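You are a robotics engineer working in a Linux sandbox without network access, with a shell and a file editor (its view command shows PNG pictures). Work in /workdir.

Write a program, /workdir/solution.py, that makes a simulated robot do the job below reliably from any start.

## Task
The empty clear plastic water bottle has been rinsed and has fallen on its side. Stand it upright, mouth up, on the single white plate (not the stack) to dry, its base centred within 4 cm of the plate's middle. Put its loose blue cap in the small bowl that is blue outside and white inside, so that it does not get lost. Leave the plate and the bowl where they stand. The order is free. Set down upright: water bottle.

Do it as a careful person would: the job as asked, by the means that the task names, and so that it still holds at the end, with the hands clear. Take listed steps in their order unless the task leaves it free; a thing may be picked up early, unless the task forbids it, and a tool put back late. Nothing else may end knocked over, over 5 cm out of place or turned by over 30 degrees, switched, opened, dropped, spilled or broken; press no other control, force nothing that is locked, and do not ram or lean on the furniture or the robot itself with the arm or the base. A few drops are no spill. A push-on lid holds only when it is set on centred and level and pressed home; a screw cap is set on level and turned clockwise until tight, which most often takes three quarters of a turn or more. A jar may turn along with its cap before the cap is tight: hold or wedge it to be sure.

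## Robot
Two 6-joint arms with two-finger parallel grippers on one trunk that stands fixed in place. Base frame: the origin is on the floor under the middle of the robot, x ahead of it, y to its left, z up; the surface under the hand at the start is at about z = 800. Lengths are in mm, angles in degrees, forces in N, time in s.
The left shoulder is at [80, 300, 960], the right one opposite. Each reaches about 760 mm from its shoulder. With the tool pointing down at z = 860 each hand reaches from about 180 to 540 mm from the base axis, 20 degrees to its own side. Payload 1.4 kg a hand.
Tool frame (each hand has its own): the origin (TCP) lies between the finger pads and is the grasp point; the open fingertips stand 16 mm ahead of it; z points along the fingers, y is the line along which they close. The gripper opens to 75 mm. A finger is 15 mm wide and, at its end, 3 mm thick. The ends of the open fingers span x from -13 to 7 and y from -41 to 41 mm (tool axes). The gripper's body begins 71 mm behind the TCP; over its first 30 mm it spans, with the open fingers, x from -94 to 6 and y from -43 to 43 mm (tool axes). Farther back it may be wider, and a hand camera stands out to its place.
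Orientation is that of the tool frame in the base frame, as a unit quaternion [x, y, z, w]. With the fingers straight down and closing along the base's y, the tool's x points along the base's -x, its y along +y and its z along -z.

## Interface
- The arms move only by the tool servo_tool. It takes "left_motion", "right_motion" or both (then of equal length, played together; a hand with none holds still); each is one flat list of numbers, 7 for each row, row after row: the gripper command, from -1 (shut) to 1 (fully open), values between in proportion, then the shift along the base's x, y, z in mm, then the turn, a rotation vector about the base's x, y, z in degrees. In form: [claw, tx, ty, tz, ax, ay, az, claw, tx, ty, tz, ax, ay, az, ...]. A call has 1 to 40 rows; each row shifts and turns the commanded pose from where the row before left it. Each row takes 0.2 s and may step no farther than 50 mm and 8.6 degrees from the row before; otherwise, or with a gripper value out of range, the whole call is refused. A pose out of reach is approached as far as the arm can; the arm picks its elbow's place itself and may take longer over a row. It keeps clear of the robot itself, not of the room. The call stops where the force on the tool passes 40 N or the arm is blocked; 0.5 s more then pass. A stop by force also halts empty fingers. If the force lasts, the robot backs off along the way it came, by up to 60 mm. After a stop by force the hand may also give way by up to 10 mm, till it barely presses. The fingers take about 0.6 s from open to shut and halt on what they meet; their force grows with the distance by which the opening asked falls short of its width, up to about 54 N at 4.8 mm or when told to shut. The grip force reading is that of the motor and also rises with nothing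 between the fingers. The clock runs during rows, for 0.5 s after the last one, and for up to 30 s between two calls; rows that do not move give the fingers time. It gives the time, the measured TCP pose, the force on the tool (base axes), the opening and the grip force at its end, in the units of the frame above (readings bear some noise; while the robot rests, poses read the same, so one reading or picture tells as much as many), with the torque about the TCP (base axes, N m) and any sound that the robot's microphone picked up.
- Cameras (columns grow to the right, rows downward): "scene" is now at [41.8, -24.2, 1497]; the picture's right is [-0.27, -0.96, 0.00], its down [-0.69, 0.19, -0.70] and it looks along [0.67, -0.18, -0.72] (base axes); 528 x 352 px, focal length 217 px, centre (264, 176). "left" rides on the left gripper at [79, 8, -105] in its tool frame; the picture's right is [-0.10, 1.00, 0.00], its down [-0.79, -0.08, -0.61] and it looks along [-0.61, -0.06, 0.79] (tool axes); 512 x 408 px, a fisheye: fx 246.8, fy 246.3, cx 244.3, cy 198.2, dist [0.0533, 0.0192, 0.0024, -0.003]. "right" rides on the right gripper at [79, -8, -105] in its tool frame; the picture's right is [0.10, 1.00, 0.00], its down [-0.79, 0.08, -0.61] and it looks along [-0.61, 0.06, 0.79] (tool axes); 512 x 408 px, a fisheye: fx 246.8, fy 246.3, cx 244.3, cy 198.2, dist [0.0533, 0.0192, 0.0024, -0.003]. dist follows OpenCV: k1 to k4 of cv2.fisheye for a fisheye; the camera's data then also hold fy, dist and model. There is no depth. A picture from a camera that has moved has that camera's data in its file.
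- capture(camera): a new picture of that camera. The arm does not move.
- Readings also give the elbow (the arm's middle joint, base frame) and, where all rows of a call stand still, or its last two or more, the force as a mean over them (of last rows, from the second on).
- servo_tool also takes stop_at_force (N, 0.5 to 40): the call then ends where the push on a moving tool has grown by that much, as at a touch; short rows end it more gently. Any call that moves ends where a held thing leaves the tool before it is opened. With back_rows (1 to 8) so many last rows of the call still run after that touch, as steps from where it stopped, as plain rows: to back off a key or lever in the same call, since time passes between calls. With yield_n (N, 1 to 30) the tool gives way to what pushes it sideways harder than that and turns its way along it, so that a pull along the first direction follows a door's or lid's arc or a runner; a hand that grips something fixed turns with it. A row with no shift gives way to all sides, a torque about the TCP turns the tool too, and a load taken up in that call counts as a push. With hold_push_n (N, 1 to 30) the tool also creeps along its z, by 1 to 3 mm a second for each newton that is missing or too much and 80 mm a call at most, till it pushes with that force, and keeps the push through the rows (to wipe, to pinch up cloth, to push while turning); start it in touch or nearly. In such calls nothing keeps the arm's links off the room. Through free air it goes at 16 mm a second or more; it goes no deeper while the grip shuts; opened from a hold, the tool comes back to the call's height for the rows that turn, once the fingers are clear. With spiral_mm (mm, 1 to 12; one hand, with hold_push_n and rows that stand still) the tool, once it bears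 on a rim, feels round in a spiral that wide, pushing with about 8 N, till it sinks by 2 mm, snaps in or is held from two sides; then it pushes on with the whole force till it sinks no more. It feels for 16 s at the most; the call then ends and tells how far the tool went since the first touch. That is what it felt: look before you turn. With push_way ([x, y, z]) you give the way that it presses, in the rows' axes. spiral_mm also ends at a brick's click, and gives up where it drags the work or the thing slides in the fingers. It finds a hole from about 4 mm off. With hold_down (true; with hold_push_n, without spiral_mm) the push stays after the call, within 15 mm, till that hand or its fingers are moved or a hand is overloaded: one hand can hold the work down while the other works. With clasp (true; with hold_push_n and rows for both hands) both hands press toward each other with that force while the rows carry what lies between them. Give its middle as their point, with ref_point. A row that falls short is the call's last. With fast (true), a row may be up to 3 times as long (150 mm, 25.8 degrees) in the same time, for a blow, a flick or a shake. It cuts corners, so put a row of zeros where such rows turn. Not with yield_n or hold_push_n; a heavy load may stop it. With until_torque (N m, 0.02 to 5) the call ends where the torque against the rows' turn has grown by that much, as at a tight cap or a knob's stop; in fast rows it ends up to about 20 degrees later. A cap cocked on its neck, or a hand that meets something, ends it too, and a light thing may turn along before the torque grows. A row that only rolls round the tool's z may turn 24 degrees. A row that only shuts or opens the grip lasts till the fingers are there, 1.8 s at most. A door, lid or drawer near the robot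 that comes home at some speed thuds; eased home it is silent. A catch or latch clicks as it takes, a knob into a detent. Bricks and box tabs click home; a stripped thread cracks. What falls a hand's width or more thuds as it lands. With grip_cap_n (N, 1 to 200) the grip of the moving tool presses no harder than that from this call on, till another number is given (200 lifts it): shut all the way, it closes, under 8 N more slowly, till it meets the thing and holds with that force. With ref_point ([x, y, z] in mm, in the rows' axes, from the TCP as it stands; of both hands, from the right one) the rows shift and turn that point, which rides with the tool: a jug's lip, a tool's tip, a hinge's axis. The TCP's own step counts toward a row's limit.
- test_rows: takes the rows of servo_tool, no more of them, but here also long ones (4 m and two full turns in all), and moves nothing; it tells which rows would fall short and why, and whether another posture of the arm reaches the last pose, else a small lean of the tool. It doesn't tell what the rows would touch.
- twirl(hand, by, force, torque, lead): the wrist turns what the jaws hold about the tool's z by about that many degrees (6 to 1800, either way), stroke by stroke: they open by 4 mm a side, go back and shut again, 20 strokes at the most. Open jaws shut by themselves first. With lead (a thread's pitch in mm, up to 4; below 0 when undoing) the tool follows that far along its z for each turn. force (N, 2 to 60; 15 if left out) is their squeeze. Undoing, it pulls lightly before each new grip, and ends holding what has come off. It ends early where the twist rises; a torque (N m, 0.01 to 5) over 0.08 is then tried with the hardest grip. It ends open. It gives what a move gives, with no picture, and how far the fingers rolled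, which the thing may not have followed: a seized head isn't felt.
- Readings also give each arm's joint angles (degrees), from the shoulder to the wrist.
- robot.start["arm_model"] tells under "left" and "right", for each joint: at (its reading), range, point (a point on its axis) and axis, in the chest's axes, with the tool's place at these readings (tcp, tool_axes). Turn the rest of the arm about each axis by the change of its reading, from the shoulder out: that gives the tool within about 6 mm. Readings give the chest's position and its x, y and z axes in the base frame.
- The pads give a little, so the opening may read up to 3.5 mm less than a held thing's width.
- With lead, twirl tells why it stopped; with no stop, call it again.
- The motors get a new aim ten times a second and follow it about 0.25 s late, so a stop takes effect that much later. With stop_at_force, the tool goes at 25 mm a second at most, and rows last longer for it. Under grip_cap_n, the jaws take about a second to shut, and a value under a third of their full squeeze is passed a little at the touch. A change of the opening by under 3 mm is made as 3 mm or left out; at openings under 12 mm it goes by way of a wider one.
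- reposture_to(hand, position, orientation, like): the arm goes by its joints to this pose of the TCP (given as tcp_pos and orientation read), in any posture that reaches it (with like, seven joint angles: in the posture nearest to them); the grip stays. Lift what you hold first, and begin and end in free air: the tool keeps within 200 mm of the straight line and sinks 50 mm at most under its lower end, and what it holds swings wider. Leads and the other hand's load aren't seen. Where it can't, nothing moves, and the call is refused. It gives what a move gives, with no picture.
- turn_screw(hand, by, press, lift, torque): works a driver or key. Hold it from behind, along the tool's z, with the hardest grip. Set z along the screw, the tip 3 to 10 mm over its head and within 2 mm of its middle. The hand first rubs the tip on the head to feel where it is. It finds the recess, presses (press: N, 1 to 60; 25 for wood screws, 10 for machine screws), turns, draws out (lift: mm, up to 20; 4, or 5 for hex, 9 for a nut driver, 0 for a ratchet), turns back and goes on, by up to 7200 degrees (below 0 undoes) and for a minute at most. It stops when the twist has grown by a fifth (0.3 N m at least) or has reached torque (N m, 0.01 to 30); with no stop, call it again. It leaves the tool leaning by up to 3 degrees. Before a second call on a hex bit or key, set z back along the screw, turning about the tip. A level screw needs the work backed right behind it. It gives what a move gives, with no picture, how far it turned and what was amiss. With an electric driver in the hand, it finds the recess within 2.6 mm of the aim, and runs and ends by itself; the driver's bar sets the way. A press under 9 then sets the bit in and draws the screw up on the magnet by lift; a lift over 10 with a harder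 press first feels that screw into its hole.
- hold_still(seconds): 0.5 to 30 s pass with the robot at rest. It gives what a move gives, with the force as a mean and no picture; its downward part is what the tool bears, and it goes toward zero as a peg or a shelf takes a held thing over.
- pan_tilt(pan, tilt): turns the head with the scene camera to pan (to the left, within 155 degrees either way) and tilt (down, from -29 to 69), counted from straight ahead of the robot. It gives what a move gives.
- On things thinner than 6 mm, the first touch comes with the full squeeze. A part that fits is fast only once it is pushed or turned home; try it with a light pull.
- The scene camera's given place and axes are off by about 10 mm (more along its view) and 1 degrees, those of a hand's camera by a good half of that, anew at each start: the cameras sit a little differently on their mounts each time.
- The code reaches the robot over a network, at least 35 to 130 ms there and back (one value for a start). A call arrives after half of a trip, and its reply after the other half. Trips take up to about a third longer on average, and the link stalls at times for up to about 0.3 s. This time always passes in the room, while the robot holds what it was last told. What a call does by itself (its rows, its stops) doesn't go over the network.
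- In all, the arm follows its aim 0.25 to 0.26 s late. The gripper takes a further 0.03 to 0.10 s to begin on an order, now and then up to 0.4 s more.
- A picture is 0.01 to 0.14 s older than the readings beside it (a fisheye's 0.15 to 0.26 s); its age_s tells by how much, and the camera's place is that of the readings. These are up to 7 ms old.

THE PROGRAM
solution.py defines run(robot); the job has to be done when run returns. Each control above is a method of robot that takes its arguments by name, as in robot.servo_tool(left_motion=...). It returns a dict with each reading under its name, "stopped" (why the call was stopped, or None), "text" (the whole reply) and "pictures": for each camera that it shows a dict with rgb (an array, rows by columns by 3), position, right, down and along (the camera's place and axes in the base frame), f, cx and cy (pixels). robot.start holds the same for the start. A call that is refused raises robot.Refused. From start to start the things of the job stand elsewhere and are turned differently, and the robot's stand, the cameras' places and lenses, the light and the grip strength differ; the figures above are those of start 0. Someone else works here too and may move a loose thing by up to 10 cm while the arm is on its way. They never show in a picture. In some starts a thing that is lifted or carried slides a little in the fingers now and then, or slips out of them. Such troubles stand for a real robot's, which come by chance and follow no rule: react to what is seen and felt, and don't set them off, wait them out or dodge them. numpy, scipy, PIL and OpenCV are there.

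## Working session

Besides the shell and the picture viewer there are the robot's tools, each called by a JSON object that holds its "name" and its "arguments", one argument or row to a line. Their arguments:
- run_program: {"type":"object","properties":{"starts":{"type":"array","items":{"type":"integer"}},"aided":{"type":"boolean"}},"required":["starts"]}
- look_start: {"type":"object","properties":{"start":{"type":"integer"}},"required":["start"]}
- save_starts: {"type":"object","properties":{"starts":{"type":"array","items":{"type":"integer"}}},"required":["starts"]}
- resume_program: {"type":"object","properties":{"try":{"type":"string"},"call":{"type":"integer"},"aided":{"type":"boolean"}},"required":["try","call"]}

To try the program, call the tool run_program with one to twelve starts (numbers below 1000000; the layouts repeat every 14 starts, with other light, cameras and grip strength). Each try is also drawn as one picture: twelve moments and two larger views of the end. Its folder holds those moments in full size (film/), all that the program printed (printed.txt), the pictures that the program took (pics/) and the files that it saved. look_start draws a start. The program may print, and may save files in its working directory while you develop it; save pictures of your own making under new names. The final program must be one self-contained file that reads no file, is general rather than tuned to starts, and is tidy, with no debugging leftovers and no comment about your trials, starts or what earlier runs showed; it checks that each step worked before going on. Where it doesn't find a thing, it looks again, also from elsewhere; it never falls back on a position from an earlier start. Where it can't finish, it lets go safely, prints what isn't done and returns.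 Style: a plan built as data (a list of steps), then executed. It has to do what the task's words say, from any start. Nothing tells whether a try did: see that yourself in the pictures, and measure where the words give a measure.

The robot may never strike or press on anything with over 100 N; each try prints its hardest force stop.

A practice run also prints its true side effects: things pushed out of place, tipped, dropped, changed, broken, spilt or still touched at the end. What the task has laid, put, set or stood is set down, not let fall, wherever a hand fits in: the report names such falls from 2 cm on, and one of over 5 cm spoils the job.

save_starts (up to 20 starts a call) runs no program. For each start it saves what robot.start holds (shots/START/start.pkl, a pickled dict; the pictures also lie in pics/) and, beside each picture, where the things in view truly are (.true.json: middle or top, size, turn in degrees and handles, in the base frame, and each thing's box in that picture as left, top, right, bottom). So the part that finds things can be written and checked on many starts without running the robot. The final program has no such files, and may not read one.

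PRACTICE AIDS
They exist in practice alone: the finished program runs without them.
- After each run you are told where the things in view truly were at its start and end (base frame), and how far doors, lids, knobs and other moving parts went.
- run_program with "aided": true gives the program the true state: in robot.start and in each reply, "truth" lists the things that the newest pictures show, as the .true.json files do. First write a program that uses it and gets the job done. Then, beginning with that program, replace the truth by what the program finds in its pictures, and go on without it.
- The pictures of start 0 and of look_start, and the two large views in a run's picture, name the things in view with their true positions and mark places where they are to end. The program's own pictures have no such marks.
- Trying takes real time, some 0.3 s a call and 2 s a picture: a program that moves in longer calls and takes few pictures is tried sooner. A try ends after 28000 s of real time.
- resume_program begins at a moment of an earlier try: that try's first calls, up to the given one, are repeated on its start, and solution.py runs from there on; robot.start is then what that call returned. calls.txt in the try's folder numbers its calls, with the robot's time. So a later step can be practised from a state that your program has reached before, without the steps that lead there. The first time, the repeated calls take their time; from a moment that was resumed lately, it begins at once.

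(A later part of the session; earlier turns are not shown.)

{"name": "run_program", "arguments": {
  "starts": [40,41,42,43,44,45,46,47,48,49],
  "aided": true
}}

```text
start 40: the program ran to its end; ended at 578 s after 237 calls; force stops 0; side effects: water bottle broken; picture: runs/012_start40/film.png
truly, at the start (base frame, mm): water bottle middle [525.0, 113.0, 848.0], turned 55.0 degrees; side plate middle [538.0, 31.0, 810.0], turned -107.0 degrees; lid middle [450.0, -200.0, 806.0], turned -90.0 degrees; rice bowl middle [534.0, -305.0, 829.0], turned -179.0 degrees; sink stopper middle [530.0, 280.0, 813.0], turned 0.0 degrees; top left unit drawer middle [499.0, 605.0, 689.0], slid to 0.0 (shut 0.0, open 273.0); sesame oil bottle middle [766.0, 491.0, 870.0], turned -30.0 degrees; bottle cap middle [766.0, 491.0, 917.0], turned -30.0 degrees; blue colander middle [801.0, -396.0, 860.0], turned -90.0 degrees; top right unit drawer middle [499.0, -675.0, 688.0], slid to 0.0 (shut 0.0, open 273.0); vinegar bottle middle [821.0, 449.0, 880.0], turned -20.0 degrees
truly, at the end (base frame, mm): water bottle middle [534.0, 43.0, 913.0], turned -40.0 degrees; side plate middle [538.0, 31.0, 810.0], turned -107.0 degrees; lid middle [532.0, -306.0, 814.0], turned -105.0 degrees; rice bowl middle [534.0, -305.0, 829.0], turned -179.0 degrees; sink stopper middle [530.0, 280.0, 813.0], turned 0.0 degrees; top left unit drawer middle [499.0, 605.0, 689.0], slid to 0.0 (shut 0.0, open 273.0); top right unit drawer middle [499.0, -675.0, 688.0], slid to 0.0 (shut 0.0, open 273.0)
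truly, parts that move: top left unit drawer slides from 0 (shut) to 273 (open) mm: 0 at the start, 0 to 0 on the way, 0 at the end; top right unit drawer slides from 0 (shut) to 273 (open) mm: 0 at the start, 0 to 0 on the way, 0 at the end; right sink cupboard door turns from 0 (shut) to 108 (open) degrees: 0 at the start, 0 to 0 on the way, 0 at the end; left sink cupboard door turns from 0 (shut) to 108 (open) degrees: 0 at the start, 0 to 0 on the way, 0 at the end
   !! injected drop in turn_bottle at 0.92
   STOP 44 injected: the held thing left the tool
Setback while trying to stand the bottle on the plate: the left arm stopped: injected: the held thing left the tool
Setback while trying to stand the bottle on the plate: the bottle is not to be seen
Setback while trying to stand the bottle on the plate: the bottle is not to be seen
Setback while trying to stand the bottle on the plate: the bottle is not to be seen
Setback while trying to stand the bottle on the plate: the bottle is no longer where it was
Setback while trying to stand the bottle on the plate: the bottle is not to be seen
Not done: stand the bottle on the plate

start 41: the program ran to its end; ended at 197 s after 98 calls; force stops 0; side effects: water bottle broken; picture: runs/012_start41/film.png
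truly, at the start (base frame, mm): water bottle middle [536.0, 125.0, 832.0], turned 173.0 degrees; side plate middle [596.0, -72.0, 810.0], turned 94.0 degrees; lid middle [450.0, -200.0, 806.0], turned -90.0 degrees; rice bowl middle [507.0, -336.0, 829.0], turned 178.0 degrees; sink stopper middle [530.0, 280.0, 813.0], turned 0.0 degrees; top left unit drawer middle [499.0, 605.0, 689.0], slid to 0.0 (shut 0.0, open 273.0); blue colander middle [801.0, -396.0, 860.0], turned -90.0 degrees; sesame oil bottle middle [766.0, 491.0, 870.0], turned -30.0 degrees; bottle cap middle [766.0, 491.0, 917.0], turned -30.0 degrees; top right unit drawer middle [499.0, -675.0, 688.0], slid to 0.0 (shut 0.0, open 273.0)
truly, at the end (base frame, mm): water bottle middle [585.0, -67.0, 913.0], turned 166.0 degrees; side plate middle [596.0, -72.0, 810.0], turned 94.0 degrees; lid middle [507.0, -338.0, 814.0], turned -109.0 degrees; rice bowl middle [507.0, -336.0, 829.0], turned 178.0 degrees; sink stopper middle [530.0, 280.0, 813.0], turned 0.0 degrees; top left unit drawer middle [499.0, 605.0, 689.0], slid to 0.0 (shut 0.0, open 273.0); top right unit drawer middle [499.0, -675.0, 688.0], slid to 0.0 (shut 0.0, open 273.0); bottle cap middle [766.0, 491.0, 917.0], turned -30.0 degrees
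truly, parts that move: top left unit drawer slides from 0 (shut) to 273 (open) mm: 0 at the start, 0 to 0 on the way, 0 at the end; top right unit drawer slides from 0 (shut) to 273 (open) mm: 0 at the start, 0 to 0 on the way, 0 at the end; right sink cupboard door turns from 0 (shut) to 108 (open) degrees: 0 at the start, 0 to 0 on the way, 0 at the end; second right unit drawer slides from 0 (shut) to 273 (open) mm: 0 at the start, 0 to 0 on the way, 0 at the end; left sink cupboard door turns from 0 (shut) to 108 (open) degrees: 0 at the start, 0 to 0 on the way, 0 at the end
   !! injected drop in turn_bottle at 0.21
   STOP 46 injected: the held thing left the tool
Setback while trying to stand the bottle on the plate: the left arm stopped: injected: the held thing left the tool
Done: the bottle stands on the plate, the cap is in the bowl.

start 42: the program ran to its end; ended at 292 s after 142 calls; force stops 0; side effects: water bottle broken; picture: runs/012_start42/film.png
truly, at the start (base frame, mm): water bottle middle [530.0, 135.0, 837.0], turned -100.0 degrees; side plate middle [489.0, -22.0, 810.0], turned 6.0 degrees; lid middle [450.0, -200.0, 806.0], turned -90.0 degrees; rice bowl middle [455.0, -305.0, 829.0], turned -83.0 degrees; sink stopper middle [530.0, 280.0, 813.0], turned 0.0 degrees; top left unit drawer middle [499.0, 605.0, 689.0], slid to 0.0 (shut 0.0, open 273.0); sesame oil bottle middle [766.0, 491.0, 870.0], turned -30.0 degrees; bottle cap middle [766.0, 491.0, 917.0], turned -30.0 degrees; blue colander middle [801.0, -396.0, 860.0], turned -90.0 degrees; top right unit drawer middle [499.0, -675.0, 688.0], slid to 0.0 (shut 0.0, open 273.0); vinegar bottle middle [821.0, 449.0, 880.0], turned -20.0 degrees
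truly, at the end (base frame, mm): water bottle middle [490.0, -48.0, 830.0], turned 11.0 degrees; side plate middle [489.0, -22.0, 810.0], turned 6.0 degrees; lid middle [455.0, -305.0, 814.0], turned -15.0 degrees; rice bowl middle [455.0, -305.0, 829.0], turned -83.0 degrees; sink stopper middle [530.0, 280.0, 813.0], turned 0.0 degrees; top left unit drawer middle [499.0, 605.0, 689.0], slid to 0.0 (shut 0.0, open 273.0); top right unit drawer middle [499.0, -675.0, 688.0], slid to 0.0 (shut 0.0, open 273.0)
truly, parts that move: top left unit drawer slides from 0 (shut) to 273 (open) mm: 0 at the start, 0 to 0 on the way, 0 at the end; top right unit drawer slides from 0 (shut) to 273 (open) mm: 0 at the start, 0 to 0 on the way, 0 at the end; right sink cupboard door turns from 0 (shut) to 108 (open) degrees: 0 at the start, 0 to 0 on the way, 0 at the end; left sink cupboard door turns from 0 (shut) to 108 (open) degrees: 0 at the start, 0 to 0 on the way, 0 at the end
   !! injected drop in turn_bottle at 0.60
   STOP 43 injected: the held thing left the tool
Setback while trying to stand the bottle on the plate: the left arm stopped: injected: the held thing left the tool
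Setback while trying to stand the bottle on the plate: the bottle is no longer where it was
Setback while trying to stand the bottle on the plate: the bottle is no longer where it was
Setback while trying to stand the bottle on the plate: the bottle is no longer where it was
Setback while trying to stand the bottle on the plate: the bottle is no longer where it was
Setback while trying to stand the bottle on the plate: the bottle is no longer where it was
Not done: stand the bottle on the plate

start 43: the program ran to its end; ended at 130 s after 65 calls; force stops 0; side effects: water bottle broken; picture: runs/012_start43/film.png
truly, at the start (base frame, mm): water bottle middle [535.0, 103.0, 843.0], turned 141.0 degrees; side plate middle [538.0, 46.0, 810.0], turned 144.0 degrees; lid middle [450.0, -200.0, 806.0], turned -90.0 degrees; rice bowl middle [481.0, -373.0, 829.0], turned -103.0 degrees; sink stopper middle [530.0, 280.0, 813.0], turned 0.0 degrees; top left unit drawer middle [499.0, 605.0, 689.0], slid to 0.0 (shut 0.0, open 273.0); sesame oil bottle middle [766.0, 491.0, 870.0], turned -30.0 degrees; bottle cap middle [766.0, 491.0, 917.0], turned -30.0 degrees; blue colander middle [801.0, -396.0, 860.0], turned -90.0 degrees; top right unit drawer middle [499.0, -675.0, 688.0], slid to 0.0 (shut 0.0, open 273.0); vinegar bottle middle [821.0, 449.0, 880.0], turned -20.0 degrees
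truly, at the end (base frame, mm): water bottle middle [551.0, 43.0, 913.0], turned -64.0 degrees; side plate middle [538.0, 46.0, 810.0], turned 144.0 degrees; lid middle [477.0, -373.0, 814.0], turned -111.0 degrees; rice bowl middle [481.0, -373.0, 829.0], turned -103.0 degrees; sink stopper middle [530.0, 280.0, 813.0], turned 0.0 degrees; top left unit drawer middle [499.0, 605.0, 689.0], slid to 0.0 (shut 0.0, open 273.0); top right unit drawer middle [499.0, -675.0, 688.0], slid to 0.0 (shut 0.0, open 273.0)
truly, parts that move: top left unit drawer slides from 0 (shut) to 273 (open) mm: 0 at the start, 0 to 0 on the way, 0 at the end; top right unit drawer slides from 0 (shut) to 273 (open) mm: 0 at the start, 0 to 0 on the way, 0 at the end; right sink cupboard door turns from 0 (shut) to 108 (open) degrees: 0 at the start, 0 to 0 on the way, 0 at the end; second right unit drawer slides from 0 (shut) to 273 (open) mm: 0 at the start, 0 to 0 on the way, 0 at the end; left sink cupboard door turns from 0 (shut) to 108 (open) degrees: 0 at the start, 0 to 0 on the way, 0 at the end
   !! injected drop in turn_bottle at 0.91
   STOP 46 injected: the held thing left the tool
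Setback while trying to stand the bottle on the plate: the left arm stopped: injected: the held thing left the tool
Done: the bottle stands on the plate, the cap is in the bowl.

start 44: the program ran to its end; ended at 173 s after 97 calls; force stops 0; side effects: none; picture: runs/012_start44/film.png
truly, at the start (base frame, mm): water bottle middle [580.0, 96.0, 841.0], turned -164.0 degrees; side plate middle [601.0, -49.0, 810.0], turned -46.0 degrees; lid middle [500.0, -250.0, 806.0], turned -90.0 degrees; rice bowl middle [528.0, -425.0, 829.0], turned -19.0 degrees; sink stopper middle [580.0, 230.0, 813.0], turned 0.0 degrees; top left unit drawer middle [549.0, 555.0, 689.0], slid to 0.0 (shut 0.0, open 273.0); sesame oil bottle middle [816.0, 441.0, 870.0], turned -30.0 degrees; bottle cap middle [816.0, 441.0, 917.0], turned -30.0 degrees; second left unit drawer middle [549.0, 555.0, 555.0], slid to 0.0 (shut 0.0, open 273.0)
truly, at the end (base frame, mm): water bottle middle [602.0, -46.0, 913.0], turned -74.0 degrees; side plate middle [601.0, -49.0, 810.0], turned -47.0 degrees; lid middle [517.0, -421.0, 814.0], turned 66.0 degrees; rice bowl middle [528.0, -425.0, 829.0], turned -19.0 degrees; sink stopper middle [580.0, 230.0, 813.0], turned 0.0 degrees; top left unit drawer middle [549.0, 555.0, 689.0], slid to 0.0 (shut 0.0, open 273.0)
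truly, parts that move: top left unit drawer slides from 0 (shut) to 273 (open) mm: 0 at the start, 0 to 0 on the way, 0 at the end; second left unit drawer slides from 0 (shut) to 273 (open) mm: 0 at the start, 0 to 0 on the way, 0 at the end; top right unit drawer slides from 0 (shut) to 273 (open) mm: 0 at the start, 0 to 0 on the way, 0 at the end; right sink cupboard door turns from 0 (shut) to 108 (open) degrees: 0 at the start, 0 to 0 on the way, 0 at the end; second right unit drawer slides from 0 (shut) to 273 (open) mm: 0 at the start, 0 to 0 on the way, 0 at the end; left sink cupboard door turns from 0 (shut) to 108 (open) degrees: 0 at the start, 0 to 0 on the way, 0 at the end
   !! injected drop in carry_cap at 0.40
   STOP 21 injected: the held thing left the tool
Setback while trying to put the cap in the bowl: the right arm stopped: injected: the held thing left the tool
Done: the bottle stands on the plate, the cap is in the bowl.

start 45: the program ran to its end; ended at 729 s after 273 calls; force stops 0; side effects: water bottle broken; picture: runs/012_start45/film.png
truly, at the start (base frame, mm): water bottle middle [485.0, 132.0, 834.0], turned 176.0 degrees; side plate middle [434.0, -56.0, 810.0], turned -98.0 degrees; lid middle [400.0, -200.0, 806.0], turned -90.0 degrees; rice bowl middle [472.0, -295.0, 829.0], turned 179.0 degrees; sink stopper middle [480.0, 280.0, 813.0], turned 0.0 degrees; top left unit drawer middle [449.0, 605.0, 689.0], slid to 0.0 (shut 0.0, open 273.0); blue colander middle [751.0, -396.0, 860.0], turned -90.0 degrees; sesame oil bottle middle [716.0, 491.0, 870.0], turned -30.0 degrees; bottle cap middle [716.0, 491.0, 917.0], turned -30.0 degrees; vinegar bottle middle [771.0, 449.0, 880.0],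 turned -20.0 degrees; bottle cap middle [771.0, 449.0, 954.0], turned -20.0 degrees; chilli oil bottle middle [763.0, 506.0, 877.0], turned -50.0 degrees; bottle cap middle [763.0, 506.0, 930.0], turned -50.0 degrees; top right unit drawer middle [449.0, -675.0, 688.0], slid to 0.0 (shut 0.0, open 273.0); jar lid middle [738.0, 578.0, 902.0], turned -90.0 degrees; nail brush middle [630.0, -670.0, 817.0], turned -75.0 degrees
truly, at the end (base frame, mm): water bottle middle [545.0, 27.0, 832.0], turned -60.0 degrees; side plate middle [434.0, -56.0, 810.0], turned -98.0 degrees; lid middle [474.0, -296.0, 814.0], turned -117.0 degrees; rice bowl middle [472.0, -295.0, 829.0], turned 179.0 degrees; sink stopper middle [480.0, 280.0, 813.0], turned 0.0 degrees; top left unit drawer middle [449.0, 605.0, 689.0], slid to 0.0 (shut 0.0, open 273.0); bottle cap middle [716.0, 491.0, 917.0], turned -30.0 degrees; sesame oil bottle middle [716.0, 491.0, 870.0], turned -30.0 degrees; top right unit drawer middle [449.0, -675.0, 688.0], slid to 0.0 (shut 0.0, open 273.0); nail brush middle [630.0, -670.0, 817.0], turned -75.0 degrees; jar lid middle [738.0, 578.0, 902.0], turned -90.0 degrees; bottle cap middle [771.0, 449.0, 954.0], turned -20.0 degrees; blue colander middle [751.0, -396.0, 860.0], turned -90.0 degrees; bottle cap middle [763.0, 506.0, 930.0], turned -50.0 degrees
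truly, parts that move: top left unit drawer slides from 0 (shut) to 273 (open) mm: 0 at the start, 0 to 0 on the way, 0 at the end; top right unit drawer slides from 0 (shut) to 273 (open) mm: 0 at the start, 0 to 0 on the way, 0 at the end; right sink cupboard door turns from 0 (shut) to 108 (open) degrees: 0 at the start, 0 to 0 on the way, 0 at the end; left sink cupboard door turns from 0 (shut) to 108 (open) degrees: 0 at the start, 0 to 0 on the way, 0 at the end; tap lever turns from 0 (shut) to 28 (open) degrees: 0 at the start, 0 to 0 on the way, 0 at the end
   !! injected drop in turn_bottle at 0.90
   STOP 46 injected: the held thing left the tool
Setback while trying to stand the bottle on the plate: the left arm stopped: injected: the held thing left the tool
Setback while trying to stand the bottle on the plate: the bottle is not to be seen
Setback while trying to stand the bottle on the plate: the bottle is not to be seen
Setback while trying to stand the bottle on the plate: the bottle is not to be seen
   !! truth moved 199 water bottle [436.0, -38.0, 913.0] [545.0, 27.0, 832.0]
Setback while trying to stand the bottle on the plate: the bottle is not to be seen
Setback while trying to stand the bottle on the plate: the bottle is not to be seen
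Not done: stand the bottle on the plate

start 46: the program ran to its end; ended at 175 s after 91 calls; force stops 0; side effects: water bottle broken; picture: runs/012_start46/film.png
truly, at the start (base frame, mm): water bottle middle [530.0, 186.0, 840.0], turned -97.0 degrees; side plate middle [489.0, 40.0, 810.0], turned -84.0 degrees; lid middle [450.0, -150.0, 806.0], turned -90.0 degrees; rice bowl middle [508.0, -336.0, 829.0], turned -169.0 degrees; sink stopper middle [530.0, 330.0, 813.0], turned 0.0 degrees; top right unit drawer middle [499.0, -625.0, 688.0], slid to 0.0 (shut 0.0, open 273.0); blue colander middle [801.0, -346.0, 860.0], turned -90.0 degrees; top left unit drawer middle [499.0, 655.0, 689.0], slid to 0.0 (shut 0.0, open 273.0); nail brush middle [680.0, -620.0, 817.0], turned -75.0 degrees; sesame oil bottle middle [766.0, 541.0, 870.0], turned -30.0 degrees; bottle cap middle [766.0, 541.0, 917.0], turned -30.0 degrees
truly, at the end (base frame, mm): water bottle middle [484.0, 50.0, 913.0], turned 13.0 degrees; side plate middle [489.0, 40.0, 810.0], turned -84.0 degrees; lid middle [508.0, -338.0, 814.0], turned -112.0 degrees; rice bowl middle [508.0, -336.0, 829.0], turned -169.0 degrees; sink stopper middle [530.0, 330.0, 813.0], turned 0.0 degrees; top right unit drawer middle [499.0, -625.0, 688.0], slid to 0.0 (shut 0.0, open 273.0); top left unit drawer middle [499.0, 655.0, 689.0], slid to 0.0 (shut 0.0, open 273.0); nail brush middle [680.0, -620.0, 817.0], turned -75.0 degrees
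truly, parts that move: top right unit drawer slides from 0 (shut) to 273 (open) mm: 0 at the start, 0 to 0 on the way, 0 at the end; top left unit drawer slides from 0 (shut) to 273 (open) mm: 0 at the start, 0 to 0 on the way, 0 at the end; right sink cupboard door turns from 0 (shut) to 108 (open) degrees: 0 at the start, 0 to 0 on the way, 0 at the end; second right unit drawer slides from 0 (shut) to 273 (open) mm: 0 at the start, 0 to 0 on the way, 0 at the end; left sink cupboard door turns from 0 (shut) to 108 (open) degrees: 0 at the start, 0 to 0 on the way, 0 at the end
   !! injected drop in grasp_bottle/pick_bottle at 0.94
   STOP 43 injected: the held thing left the tool
Setback while trying to stand the bottle on the plate: the left arm stopped: injected: the held thing left the tool
Done: the bottle stands on the plate, the cap is in the bowl.

start 47: the program ran to its end; ended at 141 s after 70 calls; force stops 0; side effects: water bottle broken; picture: runs/012_start47/film.png
truly, at the start (base frame, mm): water bottle middle [538.0, 197.0, 844.0], turned -166.0 degrees; side plate middle [544.0, 57.0, 810.0], turned -160.0 degrees; lid middle [450.0, -150.0, 806.0], turned -90.0 degrees; rice bowl middle [493.0, -263.0, 829.0], turned -22.0 degrees; sink stopper middle [530.0, 330.0, 813.0], turned 0.0 degrees; top right unit drawer middle [499.0, -625.0, 688.0], slid to 0.0 (shut 0.0, open 273.0); blue colander middle [801.0, -346.0, 860.0], turned -90.0 degrees; top left unit drawer middle [499.0, 655.0, 689.0], slid to 0.0 (shut 0.0, open 273.0); nail brush middle [680.0, -620.0, 817.0], turned -75.0 degrees; sesame oil bottle middle [766.0, 541.0, 870.0], turned -30.0 degrees; bottle cap middle [766.0, 541.0, 917.0], turned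 -30.0 degrees
truly, at the end (base frame, mm): water bottle middle [537.0, 70.0, 913.0], turned -50.0 degrees; side plate middle [544.0, 57.0, 810.0], turned -160.0 degrees; lid middle [482.0, -263.0, 814.0], turned -106.0 degrees; rice bowl middle [493.0, -263.0, 829.0], turned -22.0 degrees; sink stopper middle [530.0, 330.0, 813.0], turned 0.0 degrees; top right unit drawer middle [499.0, -625.0, 688.0], slid to 0.0 (shut 0.0, open 273.0); top left unit drawer middle [499.0, 655.0, 689.0], slid to 0.0 (shut 0.0, open 273.0); nail brush middle [680.0, -620.0, 817.0], turned -75.0 degrees
truly, parts that move: top right unit drawer slides from 0 (shut) to 273 (open) mm: 0 at the start, 0 to 0 on the way, 0 at the end; top left unit drawer slides from 0 (shut) to 273 (open) mm: 0 at the start, 0 to 0 on the way, 0 at the end; right sink cupboard door turns from 0 (shut) to 108 (open) degrees: 0 at the start, 0 to 0 on the way, 0 at the end; left sink cupboard door turns from 0 (shut) to 108 (open) degrees: 0 at the start, 0 to 0 on the way, 0 at the end
   !! injected drop in turn_bottle at 0.87
   STOP 50 injected: the held thing left the tool
Setback while trying to stand the bottle on the plate: the left arm stopped: injected: the held thing left the tool
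Done: the bottle stands on the plate, the cap is in the bowl.

start 48: the program ran to its end; ended at 183 s after 92 calls; force stops 0; side effects: water bottle broken; picture: runs/012_start48/film.png
truly, at the start (base frame, mm): water bottle middle [535.0, 132.0, 834.0], turned 176.0 degrees; side plate middle [537.0, -56.0, 810.0], turned -94.0 degrees; lid middle [450.0, -200.0, 806.0], turned -90.0 degrees; rice bowl middle [550.0, -270.0, 829.0], turned -90.0 degrees; sink stopper middle [530.0, 280.0, 813.0], turned 0.0 degrees; top left unit drawer middle [499.0, 605.0, 689.0], slid to 0.0 (shut 0.0, open 273.0); sesame oil bottle middle [766.0, 491.0, 870.0], turned -30.0 degrees; blue colander middle [801.0, -396.0, 860.0], turned -90.0 degrees; bottle cap middle [766.0, 491.0, 917.0], turned -30.0 degrees; top right unit drawer middle [499.0, -675.0, 688.0], slid to 0.0 (shut 0.0, open 273.0); vinegar bottle middle [821.0, 449.0, 880.0], turned -20.0 degrees
truly, at the end (base frame, mm): water bottle middle [540.0, -54.0, 913.0], turned 41.0 degrees; side plate middle [537.0, -56.0, 810.0], turned -94.0 degrees; lid middle [550.0, -270.0, 814.0], turned -98.0 degrees; rice bowl middle [550.0, -270.0, 829.0], turned -90.0 degrees; sink stopper middle [530.0, 280.0, 813.0], turned 0.0 degrees; top left unit drawer middle [499.0, 605.0, 689.0], slid to 0.0 (shut 0.0, open 273.0); top right unit drawer middle [499.0, -675.0, 688.0], slid to 0.0 (shut 0.0, open 273.0); bottle cap middle [766.0, 491.0, 917.0], turned -30.0 degrees
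truly, parts that move: top left unit drawer slides from 0 (shut) to 273 (open) mm: 0 at the start, 0 to 0 on the way, 0 at the end; top right unit drawer slides from 0 (shut) to 273 (open) mm: 0 at the start, 0 to 0 on the way, 0 at the end; right sink cupboard door turns from 0 (shut) to 108 (open) degrees: 0 at the start, 0 to 0 on the way, 0 at the end; left sink cupboard door turns from 0 (shut) to 108 (open) degrees: 0 at the start, 0 to 0 on the way, 0 at the end
   !! injected drop in grasp_bottle/pick_bottle at 0.94
   STOP 44 injected: the held thing left the tool
Setback while trying to stand the bottle on the plate: the left arm stopped: injected: the held thing left the tool
Done: the bottle stands on the plate, the cap is in the bowl.

start 49: the program ran to its end; ended at 261 s after 147 calls; force stops 0; side effects: none; picture: runs/012_start49/film.png
truly, at the start (base frame, mm): water bottle middle [537.0, 115.0, 847.0], turned 134.0 degrees; side plate middle [532.0, 35.0, 810.0], turned 60.0 degrees; lid middle [450.0, -200.0, 806.0], turned -90.0 degrees; rice bowl middle [495.0, -325.0, 829.0], turned -37.0 degrees; sink stopper middle [530.0, 280.0, 813.0], turned 0.0 degrees; top left unit drawer middle [499.0, 605.0, 689.0], slid to 0.0 (shut 0.0, open 273.0); blue colander middle [801.0, -396.0, 860.0], turned -90.0 degrees; sesame oil bottle middle [766.0, 491.0, 870.0], turned -30.0 degrees; bottle cap middle [766.0, 491.0, 917.0], turned -30.0 degrees; top right unit drawer middle [499.0, -675.0, 688.0], slid to 0.0 (shut 0.0, open 273.0)
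truly, at the end (base frame, mm): water bottle middle [522.0, 37.0, 913.0], turned -76.0 degrees; side plate middle [532.0, 35.0, 810.0], turned 60.0 degrees; lid middle [473.0, -252.0, 806.0], turned -101.0 degrees; rice bowl middle [495.0, -325.0, 829.0], turned -37.0 degrees; sink stopper middle [530.0, 280.0, 813.0], turned 0.0 degrees; top left unit drawer middle [499.0, 605.0, 689.0], slid to 0.0 (shut 0.0, open 273.0); top right unit drawer middle [499.0, -675.0, 688.0], slid to 0.0 (shut 0.0, open 273.0); bottle cap middle [766.0, 491.0, 917.0], turned -30.0 degrees
truly, parts that move: top left unit drawer slides from 0 (shut) to 273 (open) mm: 0 at the start, 0 to 0 on the way, 0 at the end; top right unit drawer slides from 0 (shut) to 273 (open) mm: 0 at the start, 0 to 0 on the way, 0 at the end; right sink cupboard door turns from 0 (shut) to 108 (open) degrees: 0 at the start, 0 to 0 on the way, 0 at the end; left sink cupboard door turns from 0 (shut) to 108 (open) degrees: 0 at the start, 0 to 0 on the way, 0 at the end
   !! injected drop in carry_cap at 0.41
   STOP 19 injected: the held thing left the tool
Setback while trying to put the cap in the bowl: the right arm stopped: injected: the held thing left the tool
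Setback while trying to put the cap in the bowl: the cap is no longer where it was
Setback while trying to put the cap in the bowl: the cap is no longer where it was
Setback while trying to put the cap in the bowl: the cap is no longer where it was
Setback while trying to put the cap in the bowl: the cap is no longer where it was
Setback while trying to put the cap in the bowl: the cap is no longer where it was
Not done: put the cap in the bowl
```

```bash
cd /workdir; for r in 40 42 49; do echo "== $r"; sed -n '/injected drop/,$p' runs/012_start$r/trace.txt | grep -v "travel\|grip " | head -32 | cut -c1-170; done
```

```text
== 40
   !! injected drop in turn_bottle at 0.92
   STOP 44 injected: the held thing left the tool
Setback while trying to stand the bottle on the plate: the left arm stopped: injected: the held thing left the tool
47 touched [935.0, 897.9, 897.9, 857.5, 857.5, 853.7, 904.6, 904.6, 939.5, 939.3, 939.2, 940.0]
49 t97 left slide [476.  71. 945.] err [-2.5  0.8 -6.5] 1.3deg slack 21 lean 79 gap 74.9
     hint plate 0.53 at [533.  29. 819.] err [-4.5 -2.3 -0.1] 
     hint bowl 0.79 at [ 541. -304.  857.] err [6.8 0.7 0.1]  | bowl 0.25 at [ 629. -635.  858.] err [  94.9 -330.     1.4] 
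     hint bottle 0.16 at [ 505. -326.  845.] err [ -28.8 -368.8  -67.8] tilt 93.2/0 hd 5 | bottle 0.15 at [ 513. -324.  844.] err [ -20.6 -367.5  -68.9] tilt 87.6/0 hd 11
     hint cap 0.26 at [ 513. -288.  806.] err [-18.8  18.2  -7.6]  | cap 0.22 at [ 704. -392.  806.] err [172.1 -85.6  -8. ] 
55   look bottle_is_on_plate/seek/view_of skew [ 0.1  1.5 -1.7]
     sight plate 0.61 at [534.  28. 816.] err [-4.3 -3.5 -2.8] 
58   look find_bottle/seek/view_of skew [-1.5 -0.4 -2.6]
     sight bottle none
60   look find_bottle/seek/view_of skew [-1.6 -0.7 -2.6]
     sight bottle none
62   look find_bottle/seek/view_of skew [-1.6 -0.3 -2.6]
     sight bottle none
64   look find_bottle/seek/view_of skew [-1.1 -0.2 -3.1]
     sight bottle none
66   look find_bottle/seek/view_of skew [-2.  -0.1 -3.4]
     sight bottle 0.55 at [538.  53. 908.] err [ 4.4 10.  -5. ] tilt 10.6/0 hd 61
69   look find_bottle/seek/view_of skew [-0.2  0.7 -1.3]
     sight bottle none
71   look find_bottle/seek/view_of skew [-1.   0.6 -1.3]
     sight bottle none
73   look find_bottle/seek/view_of skew [-0.5  0.5 -1. ]
     sight bottle none
76   look find_bottle/seek/view_of skew [-1.4 -0.1 -2.9]
     sight bottle none
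78   look find_bottle/seek/view_of skew [-1.6 -0.2 -3. ]
     sight bottle none
81   look find_bottle/seek/view_of skew [-1.   0.7 -1.5]
== 42
   !! injected drop in turn_bottle at 0.60
   STOP 43 injected: the held thing left the tool
Setback while trying to stand the bottle on the plate: the left arm stopped: injected: the held thing left the tool
44 t95 left slide [ 458.   68. 1013.] err [-0.1 -1.   9.3] 1.2deg slack 46 lean 52 gap 0.0
     hint plate 0.74 at [490.  -2. 819.] err [ 0.9 20.3 -0.3]  | plate 0.74 at [489.  -2. 819.] err [ 0.1 19.6  0.3]  | plate 0.74 at [493.  -3. 818.] err [ 3.5 19.4 -1.4
     hint bowl 0.87 at [ 458. -278.  857.] err [ 2.6 26.6 -0.1]  | bowl 0.87 at [ 457. -277.  857.] err [ 2.  27.6  0.5]  | bowl 0.28 at [ 615. -595.  858.] err [ 160.4 -
     hint bottle 0.41 at [496. -24. 832.] err [ 6.4 22.8  1.8] tilt 89.9/90 hd -82 | bottle 0.41 at [499. -24. 831.] err [ 9.  22.5  0.6] tilt 90.1/90 hd -83 | bottle 0.4
     hint cap 0.26 at [ 715. -312.  806.] err [260.   -7.2  -8.1]  | cap 0.22 at [ 439. -246.  806.] err [-16.2  58.6  -7.8]  | cap 0.21 at [ 699. -380.  806.] err [243.6
50   look bottle_is_on_plate/seek/view_of skew [-0.3 -0.1  2.3]
     sight plate 0.77 at [490. -23. 819.] err [ 1.1 -1.1  0.2] 
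52   look find_bottle/seek/view_of skew [ 0.1 -0.2  2.3]
     sight bottle 0.38 at [484. -40. 829.] err [-5.9  7.2 -0.5] tilt 90.1/90 hd -78
     sight plate 0.78 at [486. -21. 820.] err [-2.6  0.7  0.9] 
     grasp right (12, 22, 1, 0) margin 12.0 deeper 5 inward [ 0.  0. -1.]
     grasp right (12, 22, 1, 0) margin 12.0 deeper 5 inward [ 0.  0. -1.]
56   look grasp_bottle/pick_bottle skew [-4.2  0.9 -2.5]
     track bottle 0.58 at [492. -49. 823.] err [ 2.2 -1.9 -6.5] tilt 89.2/90 hd -79
     grasp right (12, 22, 1, 0) margin 10.1 deeper 2 inward [ 0. -0. -1.]
57 t128 right slide [493. -65. 879.] err [-0.8  0.2 -0.3] 0.5deg slack 5 lean 11 gap 75.0
58   look grasp_bottle/pick_bottle skew [-4.7  1.3 -2.2]
     track bottle 0.33 at [491. -46. 826.] err [ 1.2  0.8 -4.1] tilt 89.8/90 hd -79
60 t131 right slide [492. -51. 829.] err [ 0.4  0.4 -1.7] 0.4deg slack 8 lean 12 gap 75.0
61   look grasp_bottle/pick_bottle skew [-4.8  1.3 -2.2]
  61 track raised the bottle is no longer where it was
Setback while trying to stand the bottle on the plate: the bottle is no longer where it was
62 t134 right slide [491. -66. 896.] err [-1.9  0.5 -2.5] 0.7deg slack 4 lean 13 gap 75.0
     hint plate 0.76 at [499. -11. 819.] err [ 9.9 11.1 -0.2]  | plate 0.76 at [502. -11. 817.] err [12.8 10.8 -2.2]  | plate 0.75 at [498. -12. 819.] err [8.5 9.7 0.1] 
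     hint bowl 0.84 at [ 467. -290.  857.] err [12.  15.2 -0.1]  | bowl 0.26 at [ 636. -615.  857.] err [ 181.4 -310.1   -0.2]  | bowl 0.24 at [ 688. -599.  858.] err [ 2
     hint bottle 0.39 at [506. -34. 832.] err [16.4 12.9  1.8] tilt 90.0/90 hd -82 | bottle 0.39 at [507. -34. 831.] err [17.5 13.2  0.9] tilt 90.0/90 hd -82 | bottle 0.3
     hint cap 0.25 at [ 714. -402.  806.] err [258.8 -96.8  -7.9]  | cap 0.25 at [ 716. -349.  806.] err [261.4 -44.4  -7.5]  | cap 0.24 at [ 714. -369.  806.] err [259.2
68   look bottle_is_on_plate/seek/view_of skew [0.2 0.3 2. ]
     sight plate 0.77 at [486. -23. 817.] err [-2.9 -0.6 -2.3] 
== 49
   !! injected drop in carry_cap at 0.41
   STOP 19 injected: the held thing left the tool
Setback while trying to put the cap in the bowl: the right arm stopped: injected: the held thing left the tool
20 t40 right slide [ 446. -246.  966.] err [-2.4 -0.5  1.8] 0.1deg slack 22 lean 16 gap 0.0
     hint plate 0.64 at [529.  38. 819.] err [-3.3  3.1  0.2]  | plate 0.63 at [530.  39. 819.] err [-1.8  4.   0.3]  | plate 0.29 at [ 709. -136.  819.] err [ 176.7 -170
     hint bowl 0.79 at [ 499. -323.  857.] err [4.5 1.6 0.2]  | bowl 0.79 at [ 498. -323.  857.] err [3.4 1.9 0.4]  | bowl 0.77 at [ 498. -323.  856.] err [ 3.4  1.6 -1.3
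     hint bottle 0.62 at [544. 119. 836.] err [  6.6   4.3 -11.4] tilt 100.1/106 hd -95 | bottle 0.56 at [545. 118. 837.] err [ 8.4  3.1 -9.9] tilt 98.4/106 hd -86 | bott
     hint cap 0.82 at [ 476. -250.  806.] err [2.8 2.3 0.1]  | cap 0.34 at [ 496. -300.  806.] err [ 22.9 -47.7   0.3]  | cap 0.27 at [ 718. -444.  807.] err [ 245.4 -192
26   look cap_is_in_bowl/seek/view_of skew [-2.   3.4 -3.7]
     sight bowl 0.68 at [ 498. -323.  856.] err [ 3.4  1.7 -1.3] 
28   look find_cap/seek/view_of skew [-2.2  3.6 -3.6]
     sight cap 0.77 at [ 474. -247.  804.] err [ 1.3  5.  -1.9] 
     sight plate 0.86 at [532.  33. 823.] err [-0.1 -2.3  3.9] 
31   look grasp_cap skew [ 1.3  2.2 -4.8]
     track cap 0.46 at [ 479. -246.  803.] err [ 5.8  6.4 -2.5] 
32 t64 right slide [ 472. -225.  836.] err [1.2 0.8 0.7] 0.4deg slack 16 lean 30 gap 53.6
33   look grasp_cap skew [ 1.   3.3 -4. ]
  33 track raised the cap is no longer where it was
Setback while trying to put the cap in the bowl: the cap is no longer where it was
34 t67 right slide [ 463. -192.  895.] err [-0.9 -1.6 -2.8] 0.5deg slack 10 lean 29 gap 53.6
     hint plate 0.61 at [524.  38. 819.] err [-8.3  2.6  0.2]  | plate 0.61 at [523.  36. 819.] err [-9.   0.9 -0.1]  | plate 0.59 at [526.  40. 819.] err [-6.2  4.9  0.1
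     hint bowl 0.78 at [ 495. -322.  857.] err [-0.   2.8 -0. ]  | bowl 0.78 at [ 494. -321.  858.] err [-0.9  4.3  1.2]  | bowl 0.77 at [ 494. -323.  857.] err [-1.2  2.
     hint bottle 0.84 at [537. 118. 839.] err [ 0.2  3.4 -8.2] tilt 101.8/106 hd -93 | bottle 0.83 at [538. 119. 839.] err [ 0.7  3.5 -8.3] tilt 102.0/106 hd -93 | bottle
     hint cap 0.79 at [ 471. -249.  806.] err [-1.7  3.3 -0. ]  | cap 0.31 at [ 711. -349.  806.] err [238.1 -96.6   0.2]  | cap 0.30 at [ 456. -313.  806.] err [-17.  -6
40   look cap_is_in_bowl/seek/view_of skew [-1.4  3.3 -3.9]
     sight bowl 0.76 at [ 498. -325.  856.] err [ 3.   0.3 -1. ] 
42   look find_cap/seek/view_of skew [-1.8  3.1 -4. ]
     sight cap 0.76 at [ 476. -248.  802.] err [ 3.3  4.1 -3.5] 
     sight plate 0.86 at [531.  32. 821.] err [-0.8 -3.3  2.3] 
45   look grasp_cap skew [ 0.8  2.1 -6.2]
     track cap 0.50 at [ 479. -247.  803.] err [ 6.2  5.5 -2.6] 
47 t91 right slide [ 473. -226.  836.] err [-0.   0.2 -2. ] 0.1deg slack 14 lean 30 gap 53.6
```

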